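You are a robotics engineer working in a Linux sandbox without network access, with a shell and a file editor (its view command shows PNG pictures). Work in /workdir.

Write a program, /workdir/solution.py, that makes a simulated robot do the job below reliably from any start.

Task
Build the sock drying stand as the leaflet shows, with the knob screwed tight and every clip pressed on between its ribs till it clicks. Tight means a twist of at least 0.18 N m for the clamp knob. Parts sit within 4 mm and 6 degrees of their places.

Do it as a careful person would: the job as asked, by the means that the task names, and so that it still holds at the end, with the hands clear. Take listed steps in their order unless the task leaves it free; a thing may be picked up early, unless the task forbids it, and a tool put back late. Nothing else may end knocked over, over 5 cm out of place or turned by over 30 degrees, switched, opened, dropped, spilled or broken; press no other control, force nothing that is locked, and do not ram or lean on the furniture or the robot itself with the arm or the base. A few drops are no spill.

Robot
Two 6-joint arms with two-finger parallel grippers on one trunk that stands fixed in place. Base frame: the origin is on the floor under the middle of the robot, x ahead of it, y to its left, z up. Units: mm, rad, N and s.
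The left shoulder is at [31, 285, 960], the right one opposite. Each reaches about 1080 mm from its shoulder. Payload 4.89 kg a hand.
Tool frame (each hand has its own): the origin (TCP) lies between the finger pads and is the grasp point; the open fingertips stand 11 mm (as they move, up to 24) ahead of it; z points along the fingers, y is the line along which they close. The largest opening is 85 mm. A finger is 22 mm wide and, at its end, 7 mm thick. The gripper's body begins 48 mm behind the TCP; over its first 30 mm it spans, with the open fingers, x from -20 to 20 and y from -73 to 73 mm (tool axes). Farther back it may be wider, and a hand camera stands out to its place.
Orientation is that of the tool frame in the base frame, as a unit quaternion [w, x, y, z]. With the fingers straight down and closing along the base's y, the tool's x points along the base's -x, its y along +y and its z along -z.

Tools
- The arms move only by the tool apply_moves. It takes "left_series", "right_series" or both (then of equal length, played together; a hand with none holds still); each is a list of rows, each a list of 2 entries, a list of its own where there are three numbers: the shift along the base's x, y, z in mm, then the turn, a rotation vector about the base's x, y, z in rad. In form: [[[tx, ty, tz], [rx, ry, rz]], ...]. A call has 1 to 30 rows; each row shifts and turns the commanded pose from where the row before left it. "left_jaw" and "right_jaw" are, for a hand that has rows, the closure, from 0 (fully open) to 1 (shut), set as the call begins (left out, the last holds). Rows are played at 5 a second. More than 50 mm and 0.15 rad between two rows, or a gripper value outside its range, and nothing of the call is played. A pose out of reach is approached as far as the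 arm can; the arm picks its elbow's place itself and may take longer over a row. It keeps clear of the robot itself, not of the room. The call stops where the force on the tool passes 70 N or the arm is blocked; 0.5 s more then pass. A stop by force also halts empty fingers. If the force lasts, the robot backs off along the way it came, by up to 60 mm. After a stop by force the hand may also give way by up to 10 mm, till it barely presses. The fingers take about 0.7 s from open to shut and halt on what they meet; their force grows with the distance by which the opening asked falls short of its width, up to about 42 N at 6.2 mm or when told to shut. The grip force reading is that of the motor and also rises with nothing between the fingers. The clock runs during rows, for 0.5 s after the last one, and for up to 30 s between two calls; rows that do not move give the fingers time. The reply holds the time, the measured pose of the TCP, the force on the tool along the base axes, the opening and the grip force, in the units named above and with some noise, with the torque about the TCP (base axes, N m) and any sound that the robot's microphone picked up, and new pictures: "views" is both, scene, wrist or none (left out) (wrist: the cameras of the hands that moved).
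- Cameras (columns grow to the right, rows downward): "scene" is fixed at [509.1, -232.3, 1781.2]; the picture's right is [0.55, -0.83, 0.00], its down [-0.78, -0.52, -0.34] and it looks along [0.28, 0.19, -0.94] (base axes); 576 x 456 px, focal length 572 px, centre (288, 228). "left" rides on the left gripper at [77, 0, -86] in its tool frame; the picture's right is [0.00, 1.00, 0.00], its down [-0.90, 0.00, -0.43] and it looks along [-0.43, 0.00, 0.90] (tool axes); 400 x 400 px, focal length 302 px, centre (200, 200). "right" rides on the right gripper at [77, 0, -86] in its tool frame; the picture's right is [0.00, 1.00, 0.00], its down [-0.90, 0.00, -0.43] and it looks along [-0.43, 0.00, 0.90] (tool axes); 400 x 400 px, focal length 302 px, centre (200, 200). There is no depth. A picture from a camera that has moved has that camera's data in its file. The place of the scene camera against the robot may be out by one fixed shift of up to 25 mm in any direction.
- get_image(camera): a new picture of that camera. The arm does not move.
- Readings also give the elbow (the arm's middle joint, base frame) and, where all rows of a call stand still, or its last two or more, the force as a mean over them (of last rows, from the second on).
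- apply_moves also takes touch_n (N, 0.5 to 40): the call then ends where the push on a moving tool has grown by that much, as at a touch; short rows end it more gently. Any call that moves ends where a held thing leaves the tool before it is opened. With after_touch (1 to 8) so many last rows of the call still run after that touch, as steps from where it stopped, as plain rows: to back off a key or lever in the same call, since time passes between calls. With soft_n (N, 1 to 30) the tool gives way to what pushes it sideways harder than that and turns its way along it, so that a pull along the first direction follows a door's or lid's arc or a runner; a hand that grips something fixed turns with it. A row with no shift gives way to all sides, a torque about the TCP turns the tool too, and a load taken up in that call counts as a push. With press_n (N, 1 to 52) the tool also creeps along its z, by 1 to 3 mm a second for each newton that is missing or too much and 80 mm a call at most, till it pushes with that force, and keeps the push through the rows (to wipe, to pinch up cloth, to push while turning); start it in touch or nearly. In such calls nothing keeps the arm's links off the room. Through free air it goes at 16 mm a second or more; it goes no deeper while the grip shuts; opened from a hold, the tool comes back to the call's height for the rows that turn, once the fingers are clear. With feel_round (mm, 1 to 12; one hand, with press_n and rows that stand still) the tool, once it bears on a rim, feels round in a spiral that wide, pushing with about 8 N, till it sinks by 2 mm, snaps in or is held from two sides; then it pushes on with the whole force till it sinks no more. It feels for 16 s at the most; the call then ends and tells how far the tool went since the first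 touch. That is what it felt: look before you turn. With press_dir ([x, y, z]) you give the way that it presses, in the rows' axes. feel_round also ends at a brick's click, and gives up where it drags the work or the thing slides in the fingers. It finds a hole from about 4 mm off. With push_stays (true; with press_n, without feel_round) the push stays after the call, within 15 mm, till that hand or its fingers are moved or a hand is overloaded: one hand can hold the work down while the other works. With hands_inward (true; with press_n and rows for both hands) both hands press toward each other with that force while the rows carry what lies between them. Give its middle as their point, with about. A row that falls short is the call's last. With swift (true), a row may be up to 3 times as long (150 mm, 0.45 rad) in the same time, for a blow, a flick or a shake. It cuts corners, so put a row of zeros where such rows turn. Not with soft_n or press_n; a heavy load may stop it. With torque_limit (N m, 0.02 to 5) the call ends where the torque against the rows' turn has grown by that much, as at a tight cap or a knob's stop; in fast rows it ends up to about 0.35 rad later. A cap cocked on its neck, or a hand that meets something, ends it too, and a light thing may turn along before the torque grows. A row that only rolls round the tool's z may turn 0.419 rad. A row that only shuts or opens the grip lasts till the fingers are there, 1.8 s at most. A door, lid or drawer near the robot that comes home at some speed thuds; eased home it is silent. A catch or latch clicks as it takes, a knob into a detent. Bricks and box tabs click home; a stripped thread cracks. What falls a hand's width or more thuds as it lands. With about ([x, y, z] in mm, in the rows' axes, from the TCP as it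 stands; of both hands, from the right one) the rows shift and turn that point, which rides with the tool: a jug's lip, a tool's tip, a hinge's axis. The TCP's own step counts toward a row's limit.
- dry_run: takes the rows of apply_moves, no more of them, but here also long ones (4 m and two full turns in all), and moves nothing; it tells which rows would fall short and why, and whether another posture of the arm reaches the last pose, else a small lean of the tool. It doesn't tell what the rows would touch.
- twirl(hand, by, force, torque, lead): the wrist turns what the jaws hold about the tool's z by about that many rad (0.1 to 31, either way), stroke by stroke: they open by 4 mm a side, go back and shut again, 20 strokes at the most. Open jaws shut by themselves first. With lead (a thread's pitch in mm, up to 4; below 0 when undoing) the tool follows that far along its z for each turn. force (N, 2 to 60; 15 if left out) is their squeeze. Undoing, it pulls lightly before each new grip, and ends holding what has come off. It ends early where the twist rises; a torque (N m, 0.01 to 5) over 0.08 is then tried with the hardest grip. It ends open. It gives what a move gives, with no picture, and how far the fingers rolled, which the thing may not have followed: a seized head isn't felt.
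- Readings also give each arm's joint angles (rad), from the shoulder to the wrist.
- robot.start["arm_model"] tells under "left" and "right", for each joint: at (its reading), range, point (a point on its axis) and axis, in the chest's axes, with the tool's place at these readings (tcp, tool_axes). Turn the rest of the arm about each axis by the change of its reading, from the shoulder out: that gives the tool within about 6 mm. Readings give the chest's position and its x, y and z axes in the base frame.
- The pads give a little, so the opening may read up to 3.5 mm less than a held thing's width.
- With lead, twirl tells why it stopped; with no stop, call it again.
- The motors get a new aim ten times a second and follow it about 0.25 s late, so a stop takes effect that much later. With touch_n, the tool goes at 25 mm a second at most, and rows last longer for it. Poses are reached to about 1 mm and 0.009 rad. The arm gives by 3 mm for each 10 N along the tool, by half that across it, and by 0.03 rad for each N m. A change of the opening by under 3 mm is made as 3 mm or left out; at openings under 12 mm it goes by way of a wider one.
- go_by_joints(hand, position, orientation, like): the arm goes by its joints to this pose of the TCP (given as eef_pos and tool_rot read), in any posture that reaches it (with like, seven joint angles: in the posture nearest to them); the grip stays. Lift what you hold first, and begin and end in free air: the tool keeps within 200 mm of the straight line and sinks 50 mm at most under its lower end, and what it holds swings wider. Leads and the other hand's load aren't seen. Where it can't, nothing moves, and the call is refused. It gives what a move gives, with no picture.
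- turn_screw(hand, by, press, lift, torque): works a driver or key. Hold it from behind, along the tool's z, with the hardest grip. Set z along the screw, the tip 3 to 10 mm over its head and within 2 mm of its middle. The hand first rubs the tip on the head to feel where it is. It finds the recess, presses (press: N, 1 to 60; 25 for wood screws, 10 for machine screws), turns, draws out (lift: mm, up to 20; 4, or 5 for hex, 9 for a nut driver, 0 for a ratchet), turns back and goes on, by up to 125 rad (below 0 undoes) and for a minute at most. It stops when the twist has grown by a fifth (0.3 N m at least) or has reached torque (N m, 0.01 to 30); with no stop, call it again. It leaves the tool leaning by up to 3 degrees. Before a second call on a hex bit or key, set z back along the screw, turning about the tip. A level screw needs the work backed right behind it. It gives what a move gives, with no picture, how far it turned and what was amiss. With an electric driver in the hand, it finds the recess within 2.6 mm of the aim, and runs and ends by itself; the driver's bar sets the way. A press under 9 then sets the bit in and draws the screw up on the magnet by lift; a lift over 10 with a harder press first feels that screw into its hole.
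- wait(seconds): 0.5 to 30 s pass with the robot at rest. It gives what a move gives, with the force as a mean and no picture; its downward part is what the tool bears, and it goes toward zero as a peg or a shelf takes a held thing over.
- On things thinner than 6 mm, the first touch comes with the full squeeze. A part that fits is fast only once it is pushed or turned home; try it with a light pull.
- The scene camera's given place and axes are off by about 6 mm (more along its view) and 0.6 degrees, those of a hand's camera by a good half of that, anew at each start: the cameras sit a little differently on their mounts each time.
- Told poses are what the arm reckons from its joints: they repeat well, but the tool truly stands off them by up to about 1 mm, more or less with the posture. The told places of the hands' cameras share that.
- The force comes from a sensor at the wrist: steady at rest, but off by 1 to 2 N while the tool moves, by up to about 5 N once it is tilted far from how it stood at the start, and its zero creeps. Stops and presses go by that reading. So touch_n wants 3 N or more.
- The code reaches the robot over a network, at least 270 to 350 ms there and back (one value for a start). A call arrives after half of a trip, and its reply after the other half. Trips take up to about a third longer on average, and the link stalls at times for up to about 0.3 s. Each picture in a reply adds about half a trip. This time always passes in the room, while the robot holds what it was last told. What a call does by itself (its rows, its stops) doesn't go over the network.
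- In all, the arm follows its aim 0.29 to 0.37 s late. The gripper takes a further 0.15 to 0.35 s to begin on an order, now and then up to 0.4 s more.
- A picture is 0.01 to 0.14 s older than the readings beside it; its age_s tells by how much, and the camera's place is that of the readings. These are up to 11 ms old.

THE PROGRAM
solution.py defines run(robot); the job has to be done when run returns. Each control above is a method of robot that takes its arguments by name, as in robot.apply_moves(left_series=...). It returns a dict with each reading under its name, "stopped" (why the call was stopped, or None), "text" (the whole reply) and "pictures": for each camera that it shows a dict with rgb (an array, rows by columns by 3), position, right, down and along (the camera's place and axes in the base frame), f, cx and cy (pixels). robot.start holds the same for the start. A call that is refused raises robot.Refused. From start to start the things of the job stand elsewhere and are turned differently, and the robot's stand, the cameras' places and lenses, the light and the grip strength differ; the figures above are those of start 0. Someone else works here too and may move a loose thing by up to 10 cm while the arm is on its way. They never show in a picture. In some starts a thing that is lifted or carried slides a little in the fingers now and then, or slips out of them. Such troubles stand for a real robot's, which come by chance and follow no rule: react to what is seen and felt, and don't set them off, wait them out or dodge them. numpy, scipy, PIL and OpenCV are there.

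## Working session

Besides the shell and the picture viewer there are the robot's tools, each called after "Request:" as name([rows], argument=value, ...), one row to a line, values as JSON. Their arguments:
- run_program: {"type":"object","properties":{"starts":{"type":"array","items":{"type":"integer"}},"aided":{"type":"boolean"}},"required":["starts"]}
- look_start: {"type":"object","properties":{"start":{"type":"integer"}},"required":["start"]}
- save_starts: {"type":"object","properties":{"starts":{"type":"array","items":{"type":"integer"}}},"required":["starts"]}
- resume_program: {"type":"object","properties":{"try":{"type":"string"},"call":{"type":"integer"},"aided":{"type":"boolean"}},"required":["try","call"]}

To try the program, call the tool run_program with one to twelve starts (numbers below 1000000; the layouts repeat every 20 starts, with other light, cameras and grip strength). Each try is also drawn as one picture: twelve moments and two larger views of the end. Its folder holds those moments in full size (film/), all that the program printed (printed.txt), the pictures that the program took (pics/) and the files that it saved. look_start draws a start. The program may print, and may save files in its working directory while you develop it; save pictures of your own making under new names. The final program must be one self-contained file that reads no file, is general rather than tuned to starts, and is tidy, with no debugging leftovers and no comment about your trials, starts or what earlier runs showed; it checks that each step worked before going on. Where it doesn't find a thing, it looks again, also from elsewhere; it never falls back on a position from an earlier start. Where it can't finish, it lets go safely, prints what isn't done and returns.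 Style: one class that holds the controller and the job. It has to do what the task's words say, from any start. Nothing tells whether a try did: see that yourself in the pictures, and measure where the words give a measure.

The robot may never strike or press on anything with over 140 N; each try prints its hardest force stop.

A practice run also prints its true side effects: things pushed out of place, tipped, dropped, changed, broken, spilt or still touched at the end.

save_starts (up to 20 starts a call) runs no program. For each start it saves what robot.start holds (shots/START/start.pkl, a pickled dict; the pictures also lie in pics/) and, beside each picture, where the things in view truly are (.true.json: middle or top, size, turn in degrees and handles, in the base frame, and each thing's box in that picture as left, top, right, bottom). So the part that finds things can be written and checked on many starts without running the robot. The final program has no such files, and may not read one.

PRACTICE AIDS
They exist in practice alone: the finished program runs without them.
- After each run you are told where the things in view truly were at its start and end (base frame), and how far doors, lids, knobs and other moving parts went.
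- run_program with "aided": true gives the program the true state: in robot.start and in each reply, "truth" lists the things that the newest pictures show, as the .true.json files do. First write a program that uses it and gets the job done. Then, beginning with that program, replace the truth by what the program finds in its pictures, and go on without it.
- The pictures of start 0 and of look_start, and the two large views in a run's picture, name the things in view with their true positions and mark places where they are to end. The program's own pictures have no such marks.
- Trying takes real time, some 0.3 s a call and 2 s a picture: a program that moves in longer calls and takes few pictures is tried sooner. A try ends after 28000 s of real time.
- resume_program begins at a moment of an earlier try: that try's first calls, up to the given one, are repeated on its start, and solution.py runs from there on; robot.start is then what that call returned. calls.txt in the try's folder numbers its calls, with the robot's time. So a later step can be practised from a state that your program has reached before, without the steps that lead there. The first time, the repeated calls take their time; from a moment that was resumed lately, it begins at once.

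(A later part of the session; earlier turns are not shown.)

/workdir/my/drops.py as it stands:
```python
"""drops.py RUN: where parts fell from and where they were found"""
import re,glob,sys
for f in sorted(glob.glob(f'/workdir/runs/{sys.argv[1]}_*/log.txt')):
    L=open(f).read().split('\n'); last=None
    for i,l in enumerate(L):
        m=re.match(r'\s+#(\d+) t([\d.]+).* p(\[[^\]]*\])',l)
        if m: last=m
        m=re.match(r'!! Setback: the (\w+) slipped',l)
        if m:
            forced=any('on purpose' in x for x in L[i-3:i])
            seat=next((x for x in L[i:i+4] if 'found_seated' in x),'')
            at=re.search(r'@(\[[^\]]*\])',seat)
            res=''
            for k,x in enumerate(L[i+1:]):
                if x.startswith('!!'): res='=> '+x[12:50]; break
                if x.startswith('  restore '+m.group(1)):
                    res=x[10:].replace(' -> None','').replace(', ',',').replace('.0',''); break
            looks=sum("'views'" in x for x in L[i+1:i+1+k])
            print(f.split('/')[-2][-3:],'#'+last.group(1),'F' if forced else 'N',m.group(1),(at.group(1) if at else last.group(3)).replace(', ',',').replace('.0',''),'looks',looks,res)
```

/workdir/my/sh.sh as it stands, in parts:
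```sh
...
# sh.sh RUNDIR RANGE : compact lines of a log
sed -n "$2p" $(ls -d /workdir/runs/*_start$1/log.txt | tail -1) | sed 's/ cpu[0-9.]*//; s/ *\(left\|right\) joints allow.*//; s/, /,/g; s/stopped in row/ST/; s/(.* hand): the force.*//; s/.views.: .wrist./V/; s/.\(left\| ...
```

```bash
cd /workdir; export OPENBLAS_NUM_THREADS=1; python3 my/drops.py 018 | cut -c1-130 | grep -v 'looks [23] .*err\[-\?[0-3]\(\.[0-9]\)\?,-\?[0-3]\(\.[0-9]\)\?,-\?[0-3]\(\.[0-9]\)\?\]'; python3 my/drops.py 018 | grep knob | cut -c1-130; python3 my/drops.py 018 | wc -l; for s in 346 348 350; do echo $s; grep '!!' runs/018_start$s/log.txt | cut -c12-80 | uniq -c | tr '\n' ';'; done
```

```text
340 #145 F knob [779,-348,831] looks 13 => the knob is nowhere to be seen.
341 #47 F hub [815,-54,1026] looks 3 hub@[899,-109,740] 
341 #57 F hub [746,-53,1000] looks 3 hub@[1011,4,740] 
341 #173 F knob [778,-153,964] looks 13 => the knob is nowhere to be seen.
342 #241 F blue [795,-193,942] looks 13 => the blue is nowhere to be seen.
343 #165 N blue [763,-96,995] looks 5 blue@[752,-327,748] err[2.8,0.1,-0] yaw-49/-54 tilt90/90
343 #254 F yellow [863,-277,950] looks 5 yellow@[721,-156,748] err[0.5,-0.7,0] yaw-141/110 tilt90/90
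344 #279 F yellow [694.1,-179.4,1051.6] looks 4 yellow@[867,-118,748] err[1.2,-0.2,-0] yaw-70/-61 tilt90/90
346 #230 N blue [850,-335,941] looks 6 blue@[766,-481,748] err[-0.4,2.1,-0] yaw121/91 tilt90/90
346 #300 F blue [752,-39,1043] looks 6 blue@[966,307,748] err[1.3,-0.6,0] yaw106/165 tilt90/90
347 #114 F knob [799,-94,987] looks 4 knob@[808,-207,740] err[0.4,-0.8,-0] yaw2/53 tilt0/0
347 #123 F knob [726.3,-59.9,1032.7] looks 4 knob@[664,-67,752] err[0.9,-2.2,0] yaw25/-19 tilt0/0
347 #167 F knob [817,-83,1002] looks 3 knob@[994,-11,762] 
348 #74 F arm [804,180,914] looks 15 => the arm is nowhere to be seen.
349 #26 F pole [657,233,826] looks 3 pole@[647,359,753] err[-1.8,4.4,-5] yaw-163/-77 tilt90/94
349 #184 F arm [728.2,39.2,1031.3] looks 4 arm@[680,199,757] err[-1.8,1.8,20.5] yaw-156/24 tilt180/0
349 #281 F knob [733,-25.7,1035] looks 5 knob@[818,-418,762] err[-0.4,0.6,0] yaw-1/-82 tilt180/180
350 #43 F hub [804,-222,915] looks 3 hub@[713,-154,740] 
340 #145 F knob [779,-348,831] looks 13 => the knob is nowhere to be seen.
341 #173 F knob [778,-153,964] looks 13 => the knob is nowhere to be seen.
347 #107 F knob [763,-158,941] looks 2 knob@[745,-221,740] err[-0.3,0.5,-0] yaw23/76 tilt0/0
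347 #114 F knob [799,-94,987] looks 4 knob@[808,-207,740] err[0.4,-0.8,-0] yaw2/53 tilt0/0
347 #123 F knob [726.3,-59.9,1032.7] looks 4 knob@[664,-67,752] err[0.9,-2.2,0] yaw25/-19 tilt0/0
347 #138 F knob [779,-168,945] looks 2 knob@[799,-180,762] err[0.4,-0.2,-0] yaw2/4 tilt180/180
347 #167 F knob [817,-83,1002] looks 3 knob@[994,-11,762] 
347 #184 F knob [947,68,884] looks 2 knob@[986,130,740] err[0.7,0.5,0] yaw36/-142 tilt0/0
348 #155 F knob [806,-263,935] looks 2 knob@[857,-307,764] err[-1.9,-1.8,1.1] yaw87/-78 tilt111/107
349 #281 F knob [733,-25.7,1035] looks 5 knob@[818,-418,762] err[-0.4,0.6,0] yaw-1/-82 tilt180/180
71
346
      1  the pole slipped out of the hand.;      1  the arm did not stay in its seat.;      3  the arm slipped out of the hand.;      1  the blue is not where it was.;      1  the blue slipped out of the hand.;      1  the blue is not where it was.;      1  the blue slipped out of the hand.;      1  the blue is not where it was.;      1  the blue slipped out of the hand.;      2  the blue is not where it was.;      2  the blue slipped out of the hand.;      4  the fingers did not get the blue.;      1  the hands cannot meet.;      1  the hand fell short.;      1  the yellow slipped out of the hand.;      1  the blue is nowhere to be seen.;      1 : 1 x blue.;348
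      1  the arm did not stay in its seat.;      1  the arm slipped out of the hand.;      1  the arm is nowhere to be seen.;      1  the knob slipped out of the hand.;     16  the fingers did not get the knob.;      1 : 1 x knob, 4 x blue, 4 x yellow, the knob is not tight.;350
      1  the foot is not where it was.;      1  the hub slipped out of the hand.;      3  the arm slipped out of the hand.;      6  the blue slipped out of the hand.;      2  the yellow slipped out of the hand.;      1 d is built.;
```

```bash
cd /workdir; export OPENBLAS_NUM_THREADS=1; grep -n -A26 -m1 'knob slipped' runs/018_start348/log.txt | sed 's/ cpu[0-9.]*//; s/, /,/g; s/stopped in row/ST/; s/(.* hand): the force.*//' | cut -c1-190; grep -B3 'did not get the knob' runs/018_start348/log.txt | grep -o 'p\[.*\] F.* o[0-9.]*' | sed 's/, /,/g' | awk '{print $4}' | tr '\n' ' '; grep '^carry_out plan(knob' runs/018_start348/log.txt | cut -c15-150 | head -8
```

```text
304:!! Setback: the knob slipped out of the hand.
305-search 
306-  found_seated knob@[806.0,-263.0,935.0] -> False err[125.8,171.2,195.2] yaw42/-54.0 tilt0/0
307-    #156 t541.7 r n11 {'views': 'wrist','right_jaw': 0.0} p[805.5,-262.8,962.0] F[0.4,-0.3,-0.5] Tz0.0 o84.8 g0.1  right joints allow a turn about the tool's z of: [1.396,-4.538]
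308-    #157 t548.4 r n26 {'views': 'wrist','right_jaw': 0.0} p[855.6,-357.7,901.7] F[0.9,0.6,-1.0] Tz0.05 o84.8 g0.2  right joints allow a turn about the tool's z of: [4.712,-1.222]
309-  second_look knob@[859.0,-307.0,763.0] -> [857.3,-306.8,764.1] hd118.2 up[-0.36,-0.86,-0.36] err[-0.7,-0.5,2.3] yaw82/-78.0 tilt98/107
310-  restore knob@[857.0,-307.0,764.0] -> None err[-1.9,-1.8,1.1] yaw87/-78.0 tilt111/107
311-search 
312-  found_seated blue@[821.0,-379.0,740.0] -> False err[-5.3,32.6,18.5] yaw98/-82.0 tilt0/90
313-    #158 t554.2 r n20 {'views': 'wrist','right_jaw': 0.0} p[821.7,-379.1,962.8] F[1.0,-0.1,-1.2] Tz-0.01 o84.8 g0.1  right joints allow a turn about the tool's z of: [2.269,-3.665]
314-    #159 t558.7 r n15 {'views': 'wrist','right_jaw': 0.0} p[742.0,-412.8,871.1] F[1.1,-1.1,-0.7] Tz0.14 o84.8 g0.0  right joints allow a turn about the tool's z of: [4.014,-1.92]
315-  second_look blue@[824.0,-386.0,748.0] -> [824.2,-386.1,748.0] hd-83.4 up[-1.0,0.0,-0.0] err[1.2,-0.4,-0.0] yaw26/-82.0 tilt90/90
316-  restore blue@[824.0,-386.0,748.0] -> None err[1.2,-0.4,-0.0] yaw26/-82.0 tilt90/90
317-carry_out plan(knob@[857.0,-307.0,764.0] up[-0.4,-0.9,-0.4] right w48 dir[-0.26,-0.03,-0.97] cost3.2 HANDOVER@[740.0,-310.0,1065.0] seat@[713.0,-65.0,975.0])
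318-    #160 t564.1 r n11 {'views': 'wrist','right_jaw': 0.22} p[875.4,-304.9,835.8] F[0.8,0.4,-0.7] Tz0.0 o66.0 g0.0  right joints allow a turn about the tool's z of: [3.142,-2.793]
319-  refit knob@[860.0,-305.0,764.0] -> fit(n92 s0.67 w0.56) err[0.9,-0.1,1.1] yaw87/-78.0 tilt111/107
320-take right knob@[860.0,-305.0,764.0] .
321-    #161 t568.2 r n14 {'touch_n': 4.5} p[861.0,-305.2,778.4] F[1.2,0.5,-0.1] Tz0.0 o66.0 g0.0  right joints allow a turn about the tool's z of: [3.142,-2.967]
322-    #162 t570.6 r n1 {'right_jaw': 1.0} p[861.1,-305.2,778.5] F[1.2,0.3,-0.4] Tz0.0 o44.5 g26.1  right joints allow a turn about the tool's z of: [3.142,-2.967]
323-    #163 t572.2 r n1 {'right_jaw': 0.22} p[861.1,-305.2,778.5] F[1.3,0.4,-0.1] Tz0.0 o66.5 g0.1  right joints allow a turn about the tool's z of: [3.142,-2.967]
324-    #164 t574.0 r n4 {} p[877.0,-303.3,835.1] F[1.1,0.2,-1.4] Tz-0.01 o66.5 g0.1  right joints allow a turn about the tool's z of: [3.142,-2.967]
325-!! Setback: the fingers did not get the knob.
326-search 
327-  found_seated knob@[860.0,-305.0,764.0] -> False err[0.9,-0.1,1.1] yaw87/-78.0 tilt111/107
328-    #165 t579.0 r n19 {'views': 'wrist','right_jaw': 0.0} p[850.5,-305.4,961.1] F[1.2,0.4,-0.8] Tz-0.01 o85.2 g0.1  right joints allow a turn about the tool's z of: [5.411,-0.524]
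329-    #166 t584.5 r n20 {'views': 'wrist','right_jaw': 0.0} p[803.4,-315.3,904.0] F[0.7,-0.7,-1.3] Tz0.06 o85.2 g0.0  right joints allow a turn about the tool's z of: [2.967,-2.967]
330-  second_look knob@[858.0,-307.0,764.0] -> [857.7,-307.3,764.1] hd119.5 up[-0.36,-0.86,-0.36] err[-1.5,-2.5,1.1] yaw89/-78.0 tilt111/107
o44.5 o66.5 o66.5 o44.5 o66.5 o66.5 o44.5 o66.5 o66.5 o44.5 o66.5 o66.5 o44.5 o66.5 o66.5 o44.5 o66.5 o66.5 o44.5 o66.5 o66.5 o44.5 o66.5 o66.5 o44.5 o66.5 o66.5 o44.5 o66.5 o66.5 o44.5 o66.5 o66.5 o44.5 o66.5 o66.5 o44.5 o66.5 o66.5 o44.5 o66.5 o66.5 o44.5 o66.5 o66.5 o44.5 o66.5 o66.5 (knob@[680.0, -433.0, 740.0] up[-0.0, 0.0, 1.0] right w34.5 dir[-0.0, -0.0, -1.0] cost1.2 seat@[713.0, -65.0, 975.0])
(knob@[857.0, -307.0, 764.0] up[-0.4, -0.9, -0.4] right w48 dir[-0.26, -0.03, -0.97] cost3.2 HANDOVER@[740.0, -310.0, 1065.0] seat@[713.
(knob@[858.0, -307.0, 764.0] up[-0.4, -0.9, -0.4] right w48 dir[-0.0, 0.0, -1.0] cost4.0 HANDOVER@[743.0, -309.0, 1064.0] seat@[713.0, -
(knob@[858.0, -307.0, 764.0] up[-0.4, -0.9, -0.4] right w48 dir[-0.0, 0.0, -1.0] cost5.3 HANDOVER@[743.0, -309.0, 1064.0] seat@[713.0, -
(knob@[858.0, -308.0, 764.0] up[-0.4, -0.9, -0.4] right w48 dir[-0.26, -0.02, -0.97] cost6.4 HANDOVER@[740.0, -310.0, 1065.0] seat@[713.
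(knob@[867.0, -373.0, 764.0] up[-0.4, -0.9, -0.4] right w48 dir[-0.0, -0.0, -1.0] cost2.7 HANDOVER@[743.0, -309.0, 1064.0] seat@[713.0, 
(knob@[867.0, -372.0, 764.0] up[-0.4, -0.9, -0.4] right w48 dir[-0.26, 0.04, -0.97] cost2.7 HANDOVER@[740.0, -310.0, 1065.0] seat@[713.0
(knob@[866.0, -376.0, 764.0] up[-0.4, -0.9, -0.4] right w48 dir[0.26, -0.04, -0.97] cost2.8 HANDOVER@[740.0, -308.0, 953.0] seat@[713.0,
```

```bash
cd /workdir && ls && wc -l src/*.py && tail -n 5 my/footer.py | cut -c1-200 && grep -n "DROP" my/footer.py | head
```

```text
__pycache__
build.sh
my
pics
runs
shots
solution.py
src
start0
tmp
   213 src/a_geom.py
   470 src/b_vision.py
   358 src/c_plan.py
   951 src/d_job.py
  1992 total
        log(traceback.format_exc()); said.append('CRASH ' + traceback.format_exc()[-300:])
    log('END', w.t, 'site', job.site is not None and _pz(job.site))
    for t in job.things: log('  ', t.kind, _pz(t.pose), bool(t.base))
    builtins.print(f"{len(said)-1} setbacks; {w.drops} drops;", said[-1], 'calls', w.n, 'cpu', round(time.process_time()))
    return job, said
8:DROP = 0.0 if 'Mock' in globals() else 0.16
26:                    and s.drops < 7 and s.dice.random() < DROP * (1.5 if held.kind not in CLIPS else 1)):
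```

```bash
cd /workdir && cat src/d_job.py | sed -n 1,420p
```

```text
# ---------------------------------------------------------------------------- the job

FINGERS_DOWN = tool_axes(-Z, Y)
CAMERA = (77, 0, -86)      # where a hand's camera rides, in tool axes
MOST_STEPS, MOST_SETBACKS = 120, 30
TIGHT = 0.25               # the twist (N m) that the knob is given, with a margin over the 0.18 asked for
STIFFNESS = 1.7            # the push (N) for each mm that the hand is held back from its aim
SWING = 2.8                # how far the wrist rolls to either side in a stroke
NUDGES = [pose(8 * way) for way in drum(1, (0,), 6)]
TURNS = [pose(rotation=angle * Z) for angle in (-0.2, 0.2, -0.4, 0.4, -0.6, 0.6, -0.8)]
SLIDES = [pose((x, 0, z)) for x, z in ((0, 6), (5, 4), (-5, 4), (7, 0), (-7, 0))]
SWINGS = [pose((0, 0, z), angle * Y) for z, angle in ((0, 0.2), (0, -0.2), (14, 0), (0, 0.4), (0, -0.4))]


def by_cost(options):
    return sorted(options, key=lambda option: option[0])


def matches(result):
    return result.weakest > 0.3 and result.share + result.weakest > 0.9


def between_pads(arm):
    return arm.tool @ pose((fingertip(arm.opening) - 8) * Z)


def station(arm, kind, at, grasp, things):
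    """The poses in free air from which the open hand (back) and the laden one (above) reach a part's place."""
    tool = at @ grasp.pose
    back = way_out(arm, tool, -tool[:3, 2], 48, things + [make_thing(kind, at)], grasp.width + SLACK)
    for direction in () if back is None else (Z, -tool[:3, 2]):
        above = way_out(arm, tool, direction, 24, things, grasp.width, (kind, inverse(grasp.pose)))
        if above is not None:
            return Record(back=back, above=above)
    return None


def seat_station(arm, kind, at, grasp, things):
    """The same for a seat, which the part enters straight from above."""
    tool, where = at @ grasp.pose, SEATS[kind]
    over = shifted(tool, where.rise * Z)
    above = shifted(over, -where.aside * unit(tool[:3, 0] * (1, 1, 0)))
    joints = solve(arm, straight(tool, over, 15) + [above], SPARE)
    if np.isnan(joints).any() or clearance(body(arm, joints, grasp.width), things, arm.neighbour).min() < 1:
        return None
    back = way_out(arm, tool, -tool[:3, 2], 48, things + [make_thing(kind, at)], grasp.width + SLACK)
    return None if back is None else Record(back=back, above=above)


class StandBuilder:
    """The controller and the job.  A step that fails raises RuntimeError, and the next one starts afresh."""

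    def __init__(self, robot):
        self.robot = robot
        self.arms = [make_arm(robot.start, hand) for hand in HANDS]
        self.things, self.lost = [], []
        self.in_vain, self.shunned = [], []    # poses of hands and parts, and places, that have come to nothing
        self.area = self.site = self.foot = self.busy = None
        self.squared = self.tight = self.inspected = False
        self.setbacks, self.screwed = 0, 0.0
        self.random = np.random.default_rng(0)
        for arm in self.arms:    # each arm works with the other one parked
            arm.parked = pose((520, -450 * arm.mirror[1], 1050), FINGERS_DOWN)
            self.other(arm).neighbour = body(arm, solve(arm, arm.parked), 85)[0]
        self.read(robot.start)

    # ------------------------------------------------------------------------ what is known

    def read(self, reply):
        self.reply = reply
        for arm in self.arms:
            w, *xyz = reply[f"{arm.name}_tool_rot"]
            arm.tool = pose(reply[f"{arm.name}_eef_pos"], Rotation.from_quat([*xyz, w]).as_matrix())
            arm.joints = np.delete(reply[f"{arm.name}_joint angles"], 2)
            arm.opening = reply[f"{arm.name}_opening"]
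            if arm.part:
                arm.part.pose = arm.tool @ inverse(arm.grasp.pose)

    def other(self, arm):
        return without(self.arms, arm)[0]

    def spheres(self, arm):
        return body(arm, arm.joints, arm.opening)[0]

    def of_kind(self, *kinds):
        return [thing for thing in self.things if thing.kind in kinds]

    def loose(self, *kinds):
        return [thing for thing in self.of_kind(*kinds or SEATS) if not thing.base]

    def built(self, *kinds):
        return [thing for kind in kinds for thing in self.of_kind(kind) if thing.base]

    def borne_by(self, base):
        """A part with all that it bears."""
        return [base] + [part for thing in self.things if thing.base is base for part in self.borne_by(thing)]

    def displace(self, base, motion):
        for thing in self.borne_by(base):
            thing.pose = motion @ thing.pose

    def lose(self, *things):
        self.things = without(self.things, *things)
        self.lost = without(self.lost, *things) + list(things)

    def doubt(self, point, radius):
        self.lose(*[part for part in self.loose() if distance_to(part, [point])[0] < radius])

    def whim(self):
        """A random cost that grows with the setbacks, so that what has failed is tried another way."""
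        return self.random.random() * min(self.setbacks, 4) * 0.5

    # ------------------------------------------------------------------------ moving

    def move(self, arm, tools=(), opening=None, still=1, look=False, **options):
        """Takes a hand through poses, one a row.  Gives its camera's view at the end, if asked to look."""
        tools = [arm.tool, *tools]
        tools = tools[1:] + tools[-1:] * still
        if opening is not None:
            options[f"{arm.name}_jaw"] = float(np.clip(1 - opening / 85, 0, 1))
        while tools:
            batch, tools = tools[:MOST_ROWS], tools[MOST_ROWS:]
            options[f"{arm.name}_series"] = [[(end - start)[:3, 3].tolist(), turn_between(start, end).round(6).tolist()]
                                             for start, end in zip([arm.tool, *batch], batch)]
            self.read(self.robot.apply_moves(views="wrist" if look and not tools else "none", **options))
            if arm.part and arm.part.kind in CLIPS:
                arm.part.clicked |= any(sound in self.reply["text"] for sound in ("snap", "click"))
            if arm.part and (arm.opening < arm.grasp.width - 5 or "left the tool" in (self.reply["stopped"] or "")):
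                part, arm.part = arm.part, None
                self.lose(part)
                raise RuntimeError(f"the {part.kind} slipped out of the hand")
            if self.reply["stopped"]:
                if not options.keys() & {"touch_n", "torque_limit", "press_n"}:
                    raise RuntimeError(self.reply["stopped"])
                break
        return make_view(self.reply["pictures"][arm.name], arm.tool, arm.opening, arm.mount) if look else None

    def feel_along(self, arm, *tools, step=5.0):
        """Goes slowly by straight ways till a touch.  Gives how far short of the last pose it stopped."""
        way = [at for start, end in zip([arm.tool, *tools], tools) for at in straight(start, end, step)]
        self.move(arm, way, touch_n=4.5)
        return norm((arm.tool - tools[-1])[:3, 3])

    def travel(self, arm, tool, opening=None, lead=None, look=True):
        """Goes through free air to a pose, first straight to lead if that is given."""
        start, end = arm.joints if lead is None else solve(arm, lead), solve(arm, tool)
        load = arm.part and (arm.part.kind, inverse(arm.grasp.pose))
        find_way = functools.partial(
            route, arm, start, end, without(self.things, arm.part), self.spheres(self.other(arm)),
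            arm.opening if opening is None else (arm.opening, opening), load, load and self.area[0][0])
        way = not np.isnan([start, end]).any() and (find_way(FREE) or not load and find_way(FREE / 3))
        if not way:
            raise RuntimeError("there is no free way for the hand")
        view = self.move(arm, ([] if lead is None else straight(arm.tool, lead, 25)) + way, opening, 2 * look, look)
        if look and rows_needed([arm.tool, tool])[0] > 0.3:
            raise RuntimeError("the hand fell short")
        return view

    def back_off(self, arm, upward=False):
        """Takes a hand into free air: by choice up if it holds a part, else back along its fingers."""
        load = arm.part and (arm.part.kind, inverse(arm.grasp.pose))
        things, other = without(self.things, arm.part), self.spheres(self.other(arm))
        here = body(arm, arm.joints, arm.opening if load else ANY_OPENING, load)
        if clearance(here, things, other, CRUISE)[0] < FREE / 2:
            ways = (Z, -arm.tool[:3, 2])[::1 if load or upward else -1]
            ends = [way_out(arm, arm.tool, way, 24, things, arm.opening, load, other, 0) for way in ways]
            self.feel_along(arm, next((end for end in ends if end is not None), shifted(arm.tool, 60 * ways[0])))

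    def park(self, arm):
        if norm((arm.tool - arm.parked)[:3, 3]) > 30:
            self.travel(arm, arm.parked, look=False)

    def use(self, arm):
        self.park(self.other(arm))
        self.busy = arm

    # ------------------------------------------------------------------------ looking

    def survey(self):
        """Looks over the table with both hands, finds where their cameras truly sit, and finds the things."""
        views = []
        for arm, stops in zip(self.arms, ((120, 320, 520), (-70, -260, -450))):
            own = [self.travel(arm, pose((768, y, 1076), turn(0.11 * Y) @ FINGERS_DOWN), 85) for y in stops]
            errors = [error for error, share in map(mount_error, own) if share > 0.6]
            arm.mount = np.median(errors, 0) if errors else arm.mount
            for view in own:
                view.eye += view.gripper.pose[:3, :3] @ arm.mount
            views += own
        self.things = list(filter(None, [find_leaflet(views)]))
        for kind, count in COUNTS.items():
            found = find(views, kind, self.things, count)
            self.things += found
            if kind != "batten":
                self.lost += [make_thing(kind, pose((850, 0, TABLE))) for _ in range(count - len(found))]
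        corners = np.vstack([placed(thing.pose, thing.shape.corners) for thing in self.of_kind(*COUNTS)] + [[800, 0, 0]])
        self.area = corners[:, :2].min(0), corners[:, :2].max(0)
        self.things.append(make_thing("wall", pose((max(self.area[1][1], 520) + 290) * Y)))    # it may stand that near
        self.foot = next(thing for thing in self.things + self.lost if thing.kind == "foot")
        self.lose(self.foot)    # its socket's heading shows only from nearer by

    def look_at(self, point, distance, arms=None, drawback=lambda eye: 0):
        """A view of a point by whichever open hand gets to point at it most easily."""
        options = []
        for arm, tilt, swing, further in itertools.product(
                arms or self.arms, (0, 0.3, 0.6, 0.9), (0, 0.35, -0.35), (0, 80, 160)):
            outward = unit((point - arm.base) * (1, 1, 0))
            lean = turn(tilt * np.cross(outward, Z) + swing * outward)
            place = point + (distance + further) * lean[:, 2]
            tools = [pose(place, lean @ turn(k * QUARTER / 2 * Z) @ FINGERS_DOWN) for k in range(8)]
            for tool, joints in zip(tools, solve(arm, tools, SPARE)):
                if not np.isnan(joints[0]):
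                    cost = (3 * (tilt + abs(swing)) + further / 40 + (arm is not self.busy) + apart(point, arm.base) / 300
                            + np.abs(joints - arm.joints).max() / 2 + drawback(placed(tool, CAMERA)) + 2 * self.whim())
                    options.append((cost, arm, tool, joints))
        for _, arm, tool, joints in by_cost(options):
            if clearance(body(arm, joints, ANY_OPENING), self.things, arm.neighbour, CRUISE)[0] > FREE:
                self.use(arm)
                return self.travel(arm, tool, 85)
        return None

    def second_look(self, first, part):
        """The pose of a part after a look from another side: from one alone, its ways of resting look alike."""
        point, lengthwise = middle_of(part), part.pose[:3, part.shape.half.argmax()]

        def sameness(eye):
            return 12 * ramp(norm(np.cross(unit(eye - point) - unit(first.eye - point), lengthwise)), 0.6, 0.1)

        view = self.look_at(point, 150, drawback=sameness)
        found = find([view, first], part.kind, self.things, 1, point, self.in_vain) if view else []
        return next((other.pose for other in found if apart(middle_of(other), point) < 60), part.pose)

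    def search(self):
        """Finds a lost thing: where it was last, and then over the whole table."""
        wanted = min(self.lost, key=lambda thing: list(COUNTS).index(thing.kind))
        if wanted.kind in SEATS and self.found_seated(wanted):
            return
        last, distance = middle_of(wanted), 130 if wanted.kind == "foot" else 210
        sweep = [np.array([x, y, TABLE]) for x in (700, 950) for y in range(-500, 700, 220)]
        stops = [(np.append(last[:2], TABLE + 12), distance)]
        stops += [(point, 280) for point in sorted(sweep, key=lambda point: apart(point, last))]
        closer_looks = 4
        while stops:
            point, far = stops.pop(0)
            view = self.look_at(point, far)
            if not view:
                continue
            for batten in self.of_kind("batten"):    # it may have been nudged
                if fit(view, [batten], [view.gripper], SEEN_BEFORE).count > 100:
                    self.refit(view, batten, ON_TABLE, starts=NUDGES)
            self.lose(*[part for part in self.loose() if self.shows_gone(view, part)])
            for thing in sorted(self.lost, key=lambda thing: thing is not wanted):
                for found in find([view], thing.kind, self.things, 1, point, self.in_vain):
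                    if apart(middle_of(found), point) < 80 and (far == distance or thing.kind != "foot"):
                        self.restore(thing, found.pose if thing is self.foot else self.second_look(view, found))
                    elif thing is wanted and closer_looks:
                        closer_looks -= 1
                        stops.insert(0, (middle_of(found), distance))
            if len(without(self.lost, wanted)) == len(self.lost):
                return
        self.setbacks += MOST_SETBACKS // 3
        raise RuntimeError(f"the {wanted.kind} is nowhere to be seen")

    def found_seated(self, part):
        """Whether a part that was lost close to a free seat turns out to sit in it."""
        seats = [(norm((option.pose - part.pose)[:3, 3]), option) for option in self.free_seats(part.kind)
                 if option.base.base or option.base is self.foot]
        for way, option in by_cost(seats)[:1]:
            view = way < 70 and self.look_at(placed(option.pose, part.shape.middle), 170)
            if view and self.see_stand(view):
                seated = make_thing(part.kind, option.base.pose @ option.place)
                if matches(result := self.fit_seated(view, seated)) and result.count > 40:
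                    fast = part.clicked or part.kind not in CLIPS    # a clip without a click only rests there
                    self.restore(part, seated.pose if fast else result.motion @ seated.pose)
                    part.base = option.base if fast else None
                    return True
        return False

    def restore(self, thing, at):
        if thing is self.foot:    # it looks alike in four turns, and what it bears goes with it
            at = at @ pose(rotation=round((heading_of(thing.pose) - heading_of(at)) / QUARTER) * QUARTER * Z)
            self.squared = False
        self.displace(thing, at @ inverse(thing.pose))
        self.lost = without(self.lost, thing)
        self.things.append(thing)

    def refit(self, view, thing, spread, frame=None, starts=(), hiding=()):
        """Fits a thing, with all that it bears, to a view, and moves it there if it matches."""
        group = self.borne_by(thing)
        result = best_fit(view, group, [view.gripper, *hiding, *without(self.things, *group)], spread, frame, starts)
        if matches(result):
            self.displace(thing, result.motion)
        return result

    def see_lying(self, view, part, spread=ON_TABLE):
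        """Makes sure that a part lies where it is thought to, and learns just where."""
        if not matches(self.refit(view, part, spread, starts=NUDGES)):
            self.in_vain.append(part.pose)
            self.lose(part)
            raise RuntimeError(f"the {part.kind} is not where it was")

    def shows_gone(self, view, thing):
        """Whether a view shows that a thing is not where it is thought to be."""
        result = fit(view, [thing], [view.gripper, *without(self.things, thing)], SEEN_BEFORE)
        return result.count > 40 and result.share < 0.3

    def see_socket(self, arm):
        """Learns where the foot's socket is for this hand; the held pole will hide it."""
        socket = placed(self.foot.pose, 44 * Z)
        view = self.look_at(socket, 70, [arm])
        if view:
            self.see_lying(view, self.foot, SQUARED)
        if apart(socket, self.foot.pose[:3, 3]) > 7:
            self.squared = False
            raise RuntimeError("the foot has moved")

    def see_held(self, view, arm, suspect=False):
        """Learns how a part sits between the fingers.  Unless that is suspected, a slide has to show clearly."""
        part, pads = arm.part, between_pads(arm)
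        others = [view.gripper, *without(self.things, part)]
        result = fit(view, [part], others, AS_GRASPED, pads)
        for spread, starts in ((SLID, SLIDES), (SWUNG, SWINGS)):
            if suspect or spread is SLID or not matches(result):
                rival = best_fit(view, [part], others, spread, pads, starts)
                if rival.share > max(result.share + (0.02 if suspect else 0.1), 0.75 * (spread is SWUNG)):
                    result = rival
        if matches(result):
            part.pose = result.motion @ part.pose
            arm.grasp.pose = inverse(part.pose) @ arm.tool

    def see_stand(self, view):
        """Learns how the stand's parts lean and turn in their play.  Tells whether it is there at all."""
        built = self.built(*PLAY)
        if not built:
            return not self.shows_gone(view, self.foot)
        shares = []
        for part in built:
            height, play = PLAY[part.kind]
            if self.tight and part.kind != "pole":
                play = (*play[:3], 1e-3, 1e-3, play[5])
            elif len(built) == 1:    # a bare pole hardly shows its heading
                play = (*play[:5], 0.008)
            shares.append(self.refit(view, part, play, part.pose @ pose(height * Z)).share)
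        return max(shares) > 0.5 or matches(self.refit(view, self.foot, ON_TABLE, self.foot.pose, NUDGES + TURNS))

    def fit_seated(self, view, part):
        spread = (1, 1, 1, 0.01, 0.02, 0.4 if part.kind == "knob" else 0.02)
        return fit(view, [part], [view.gripper, *without(self.things, part)], spread, part.pose)

    def shows_seated(self, view, part):
        """Whether a view shows a part in its seat, or at least nothing else where it would show."""
        result = self.fit_seated(view, part)
        return result.share > 0.55 or result.count < 20

    # ------------------------------------------------------------------------ planning

    def picks(self, part, at, arms=None):
        """The (cost, arm, grasp, joints) of a part's grasps that are in reach."""
        support = support_under(placed(at, part.shape.middle), without(self.things, part))
        options = [grasp for grasp in grasps(part.kind, at, TABLE + (SUPPORTS[support.kind] if support else 0))
                   if part is self.foot or repeats(at @ grasp.pose, self.in_vain) < 2]
        return [(grasp.cost + 0.7 * (arm is not self.busy) + 0.15 * np.abs(joints - arm.joints).max()
                 + 4 * ramp(joints[2], 0.45, 0.1) + 3 * repeats(at @ grasp.pose, self.in_vain) + self.whim(),
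                 arm, grasp, joints)
                for arm in arms or self.arms if options
                for grasp, joints in zip(options, solve(arm, [at @ grasp.pose for grasp in options], STRETCHED))
                if not np.isnan(joints[0])]

    def free_seats(self, kind):
        """The seats that a kind has yet to fill; those that balance the stand cost less."""
        centre = self.foot.pose[:3, 3]
        taken = [part.pose[:3, 3] for part in self.built(kind)]
        seats = [Record(base=base, place=place, pose=seat_pose(kind, base, place))
                 for base in self.of_kind(SEATS[kind].base) for place in SEATS[kind].poses]
        for option in seats:
            offset = option.pose[:3, 3] - centre
            option.cost = apart(offset, sum(centre - point for point in taken)) / max(apart(offset, 0), 20)
        return [option for option in seats if all(apart(option.pose[:3, 3], point) > 12 for point in taken)]

    def seatings(self, seats, arm, grasp, start):
        """The (cost, seat) of those seats that a grasp brings into reach."""
        tools = np.array([option.pose @ grasp.pose for option in seats])
        return [(option.cost + 2 * (1 + tool[2, 2]) + 0.3 * np.abs(joints - start).max() + self.whim(), option)
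                for option, tool, joints in zip(seats, tools, solve(arm, tools, SPARE)) if not np.isnan(joints[0])]

    def plan_direct(self, part, at):
        """One grasp that takes a part from a pose into a seat."""
        seats, things, blocked = self.free_seats(part.kind), without(self.things, part), []
        options = [(cost + more, arm, grasp, option) for cost, arm, grasp, joints in self.picks(part, at) if grasp.final
                   for more, option in self.seatings(seats, arm, grasp, joints)]
        for cost, arm, grasp, option in by_cost(options):
            if (arm.name, id(grasp)) in blocked:
                continue
            if not station(arm, part.kind, at, grasp, things):
                blocked.append((arm.name, id(grasp)))
            elif seat_station(arm, part.kind, option.pose, grasp, things):
                return Record(cost=cost, part=part, arm=arm, grasp=grasp, meeting=None, seat=option)
        return None

    def plan_handover(self, part, at):
        """A grasp, and a place in the air where the other hand takes the part over to seat it."""
        kind, seats, things = part.kind, self.free_seats(part.kind), without(self.things, part)
        places = box((740, 810), range(-300, 301, 100), (870, 960, 1070))
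        costs = (places[:, 2] - 870) / 150 + apart(places, at[:3, 3]) / 400 + ramp(apart(places, self.site[:3, 3]), 200, 100)
        takes = [(grasp.cost, taker, grasp, option) for taker in self.arms for grasp in grasps(kind, np.eye(4), -np.inf)
                 if grasp.final for option in itertools.islice(
                     (option for _, option in by_cost(self.seatings(seats, taker, grasp, taker.joints))
                      if seat_station(taker, kind, option.pose, grasp, things)), 1)]
        pairs = [(cost + more, giver, grasp, taker, take, option) for cost, giver, grasp, _ in self.picks(part, at)
                 for more, taker, take, option in takes if taker is not giver]
        for cost, giver, grasp, taker, take, option in by_cost(pairs):
            meetings = self.meetings(kind, giver, grasp, taker, take, places, costs, things)
            if hands_fit(grasp, take) and station(giver, kind, at, grasp, things):
                for meeting in meetings:
                    return Record(cost=cost, part=part, arm=giver, grasp=grasp, meeting=meeting, take=take, seat=option)
        return None

    @staticmethod
    def meetings(kind, giver, grasp, taker, take, places, costs, things):
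```

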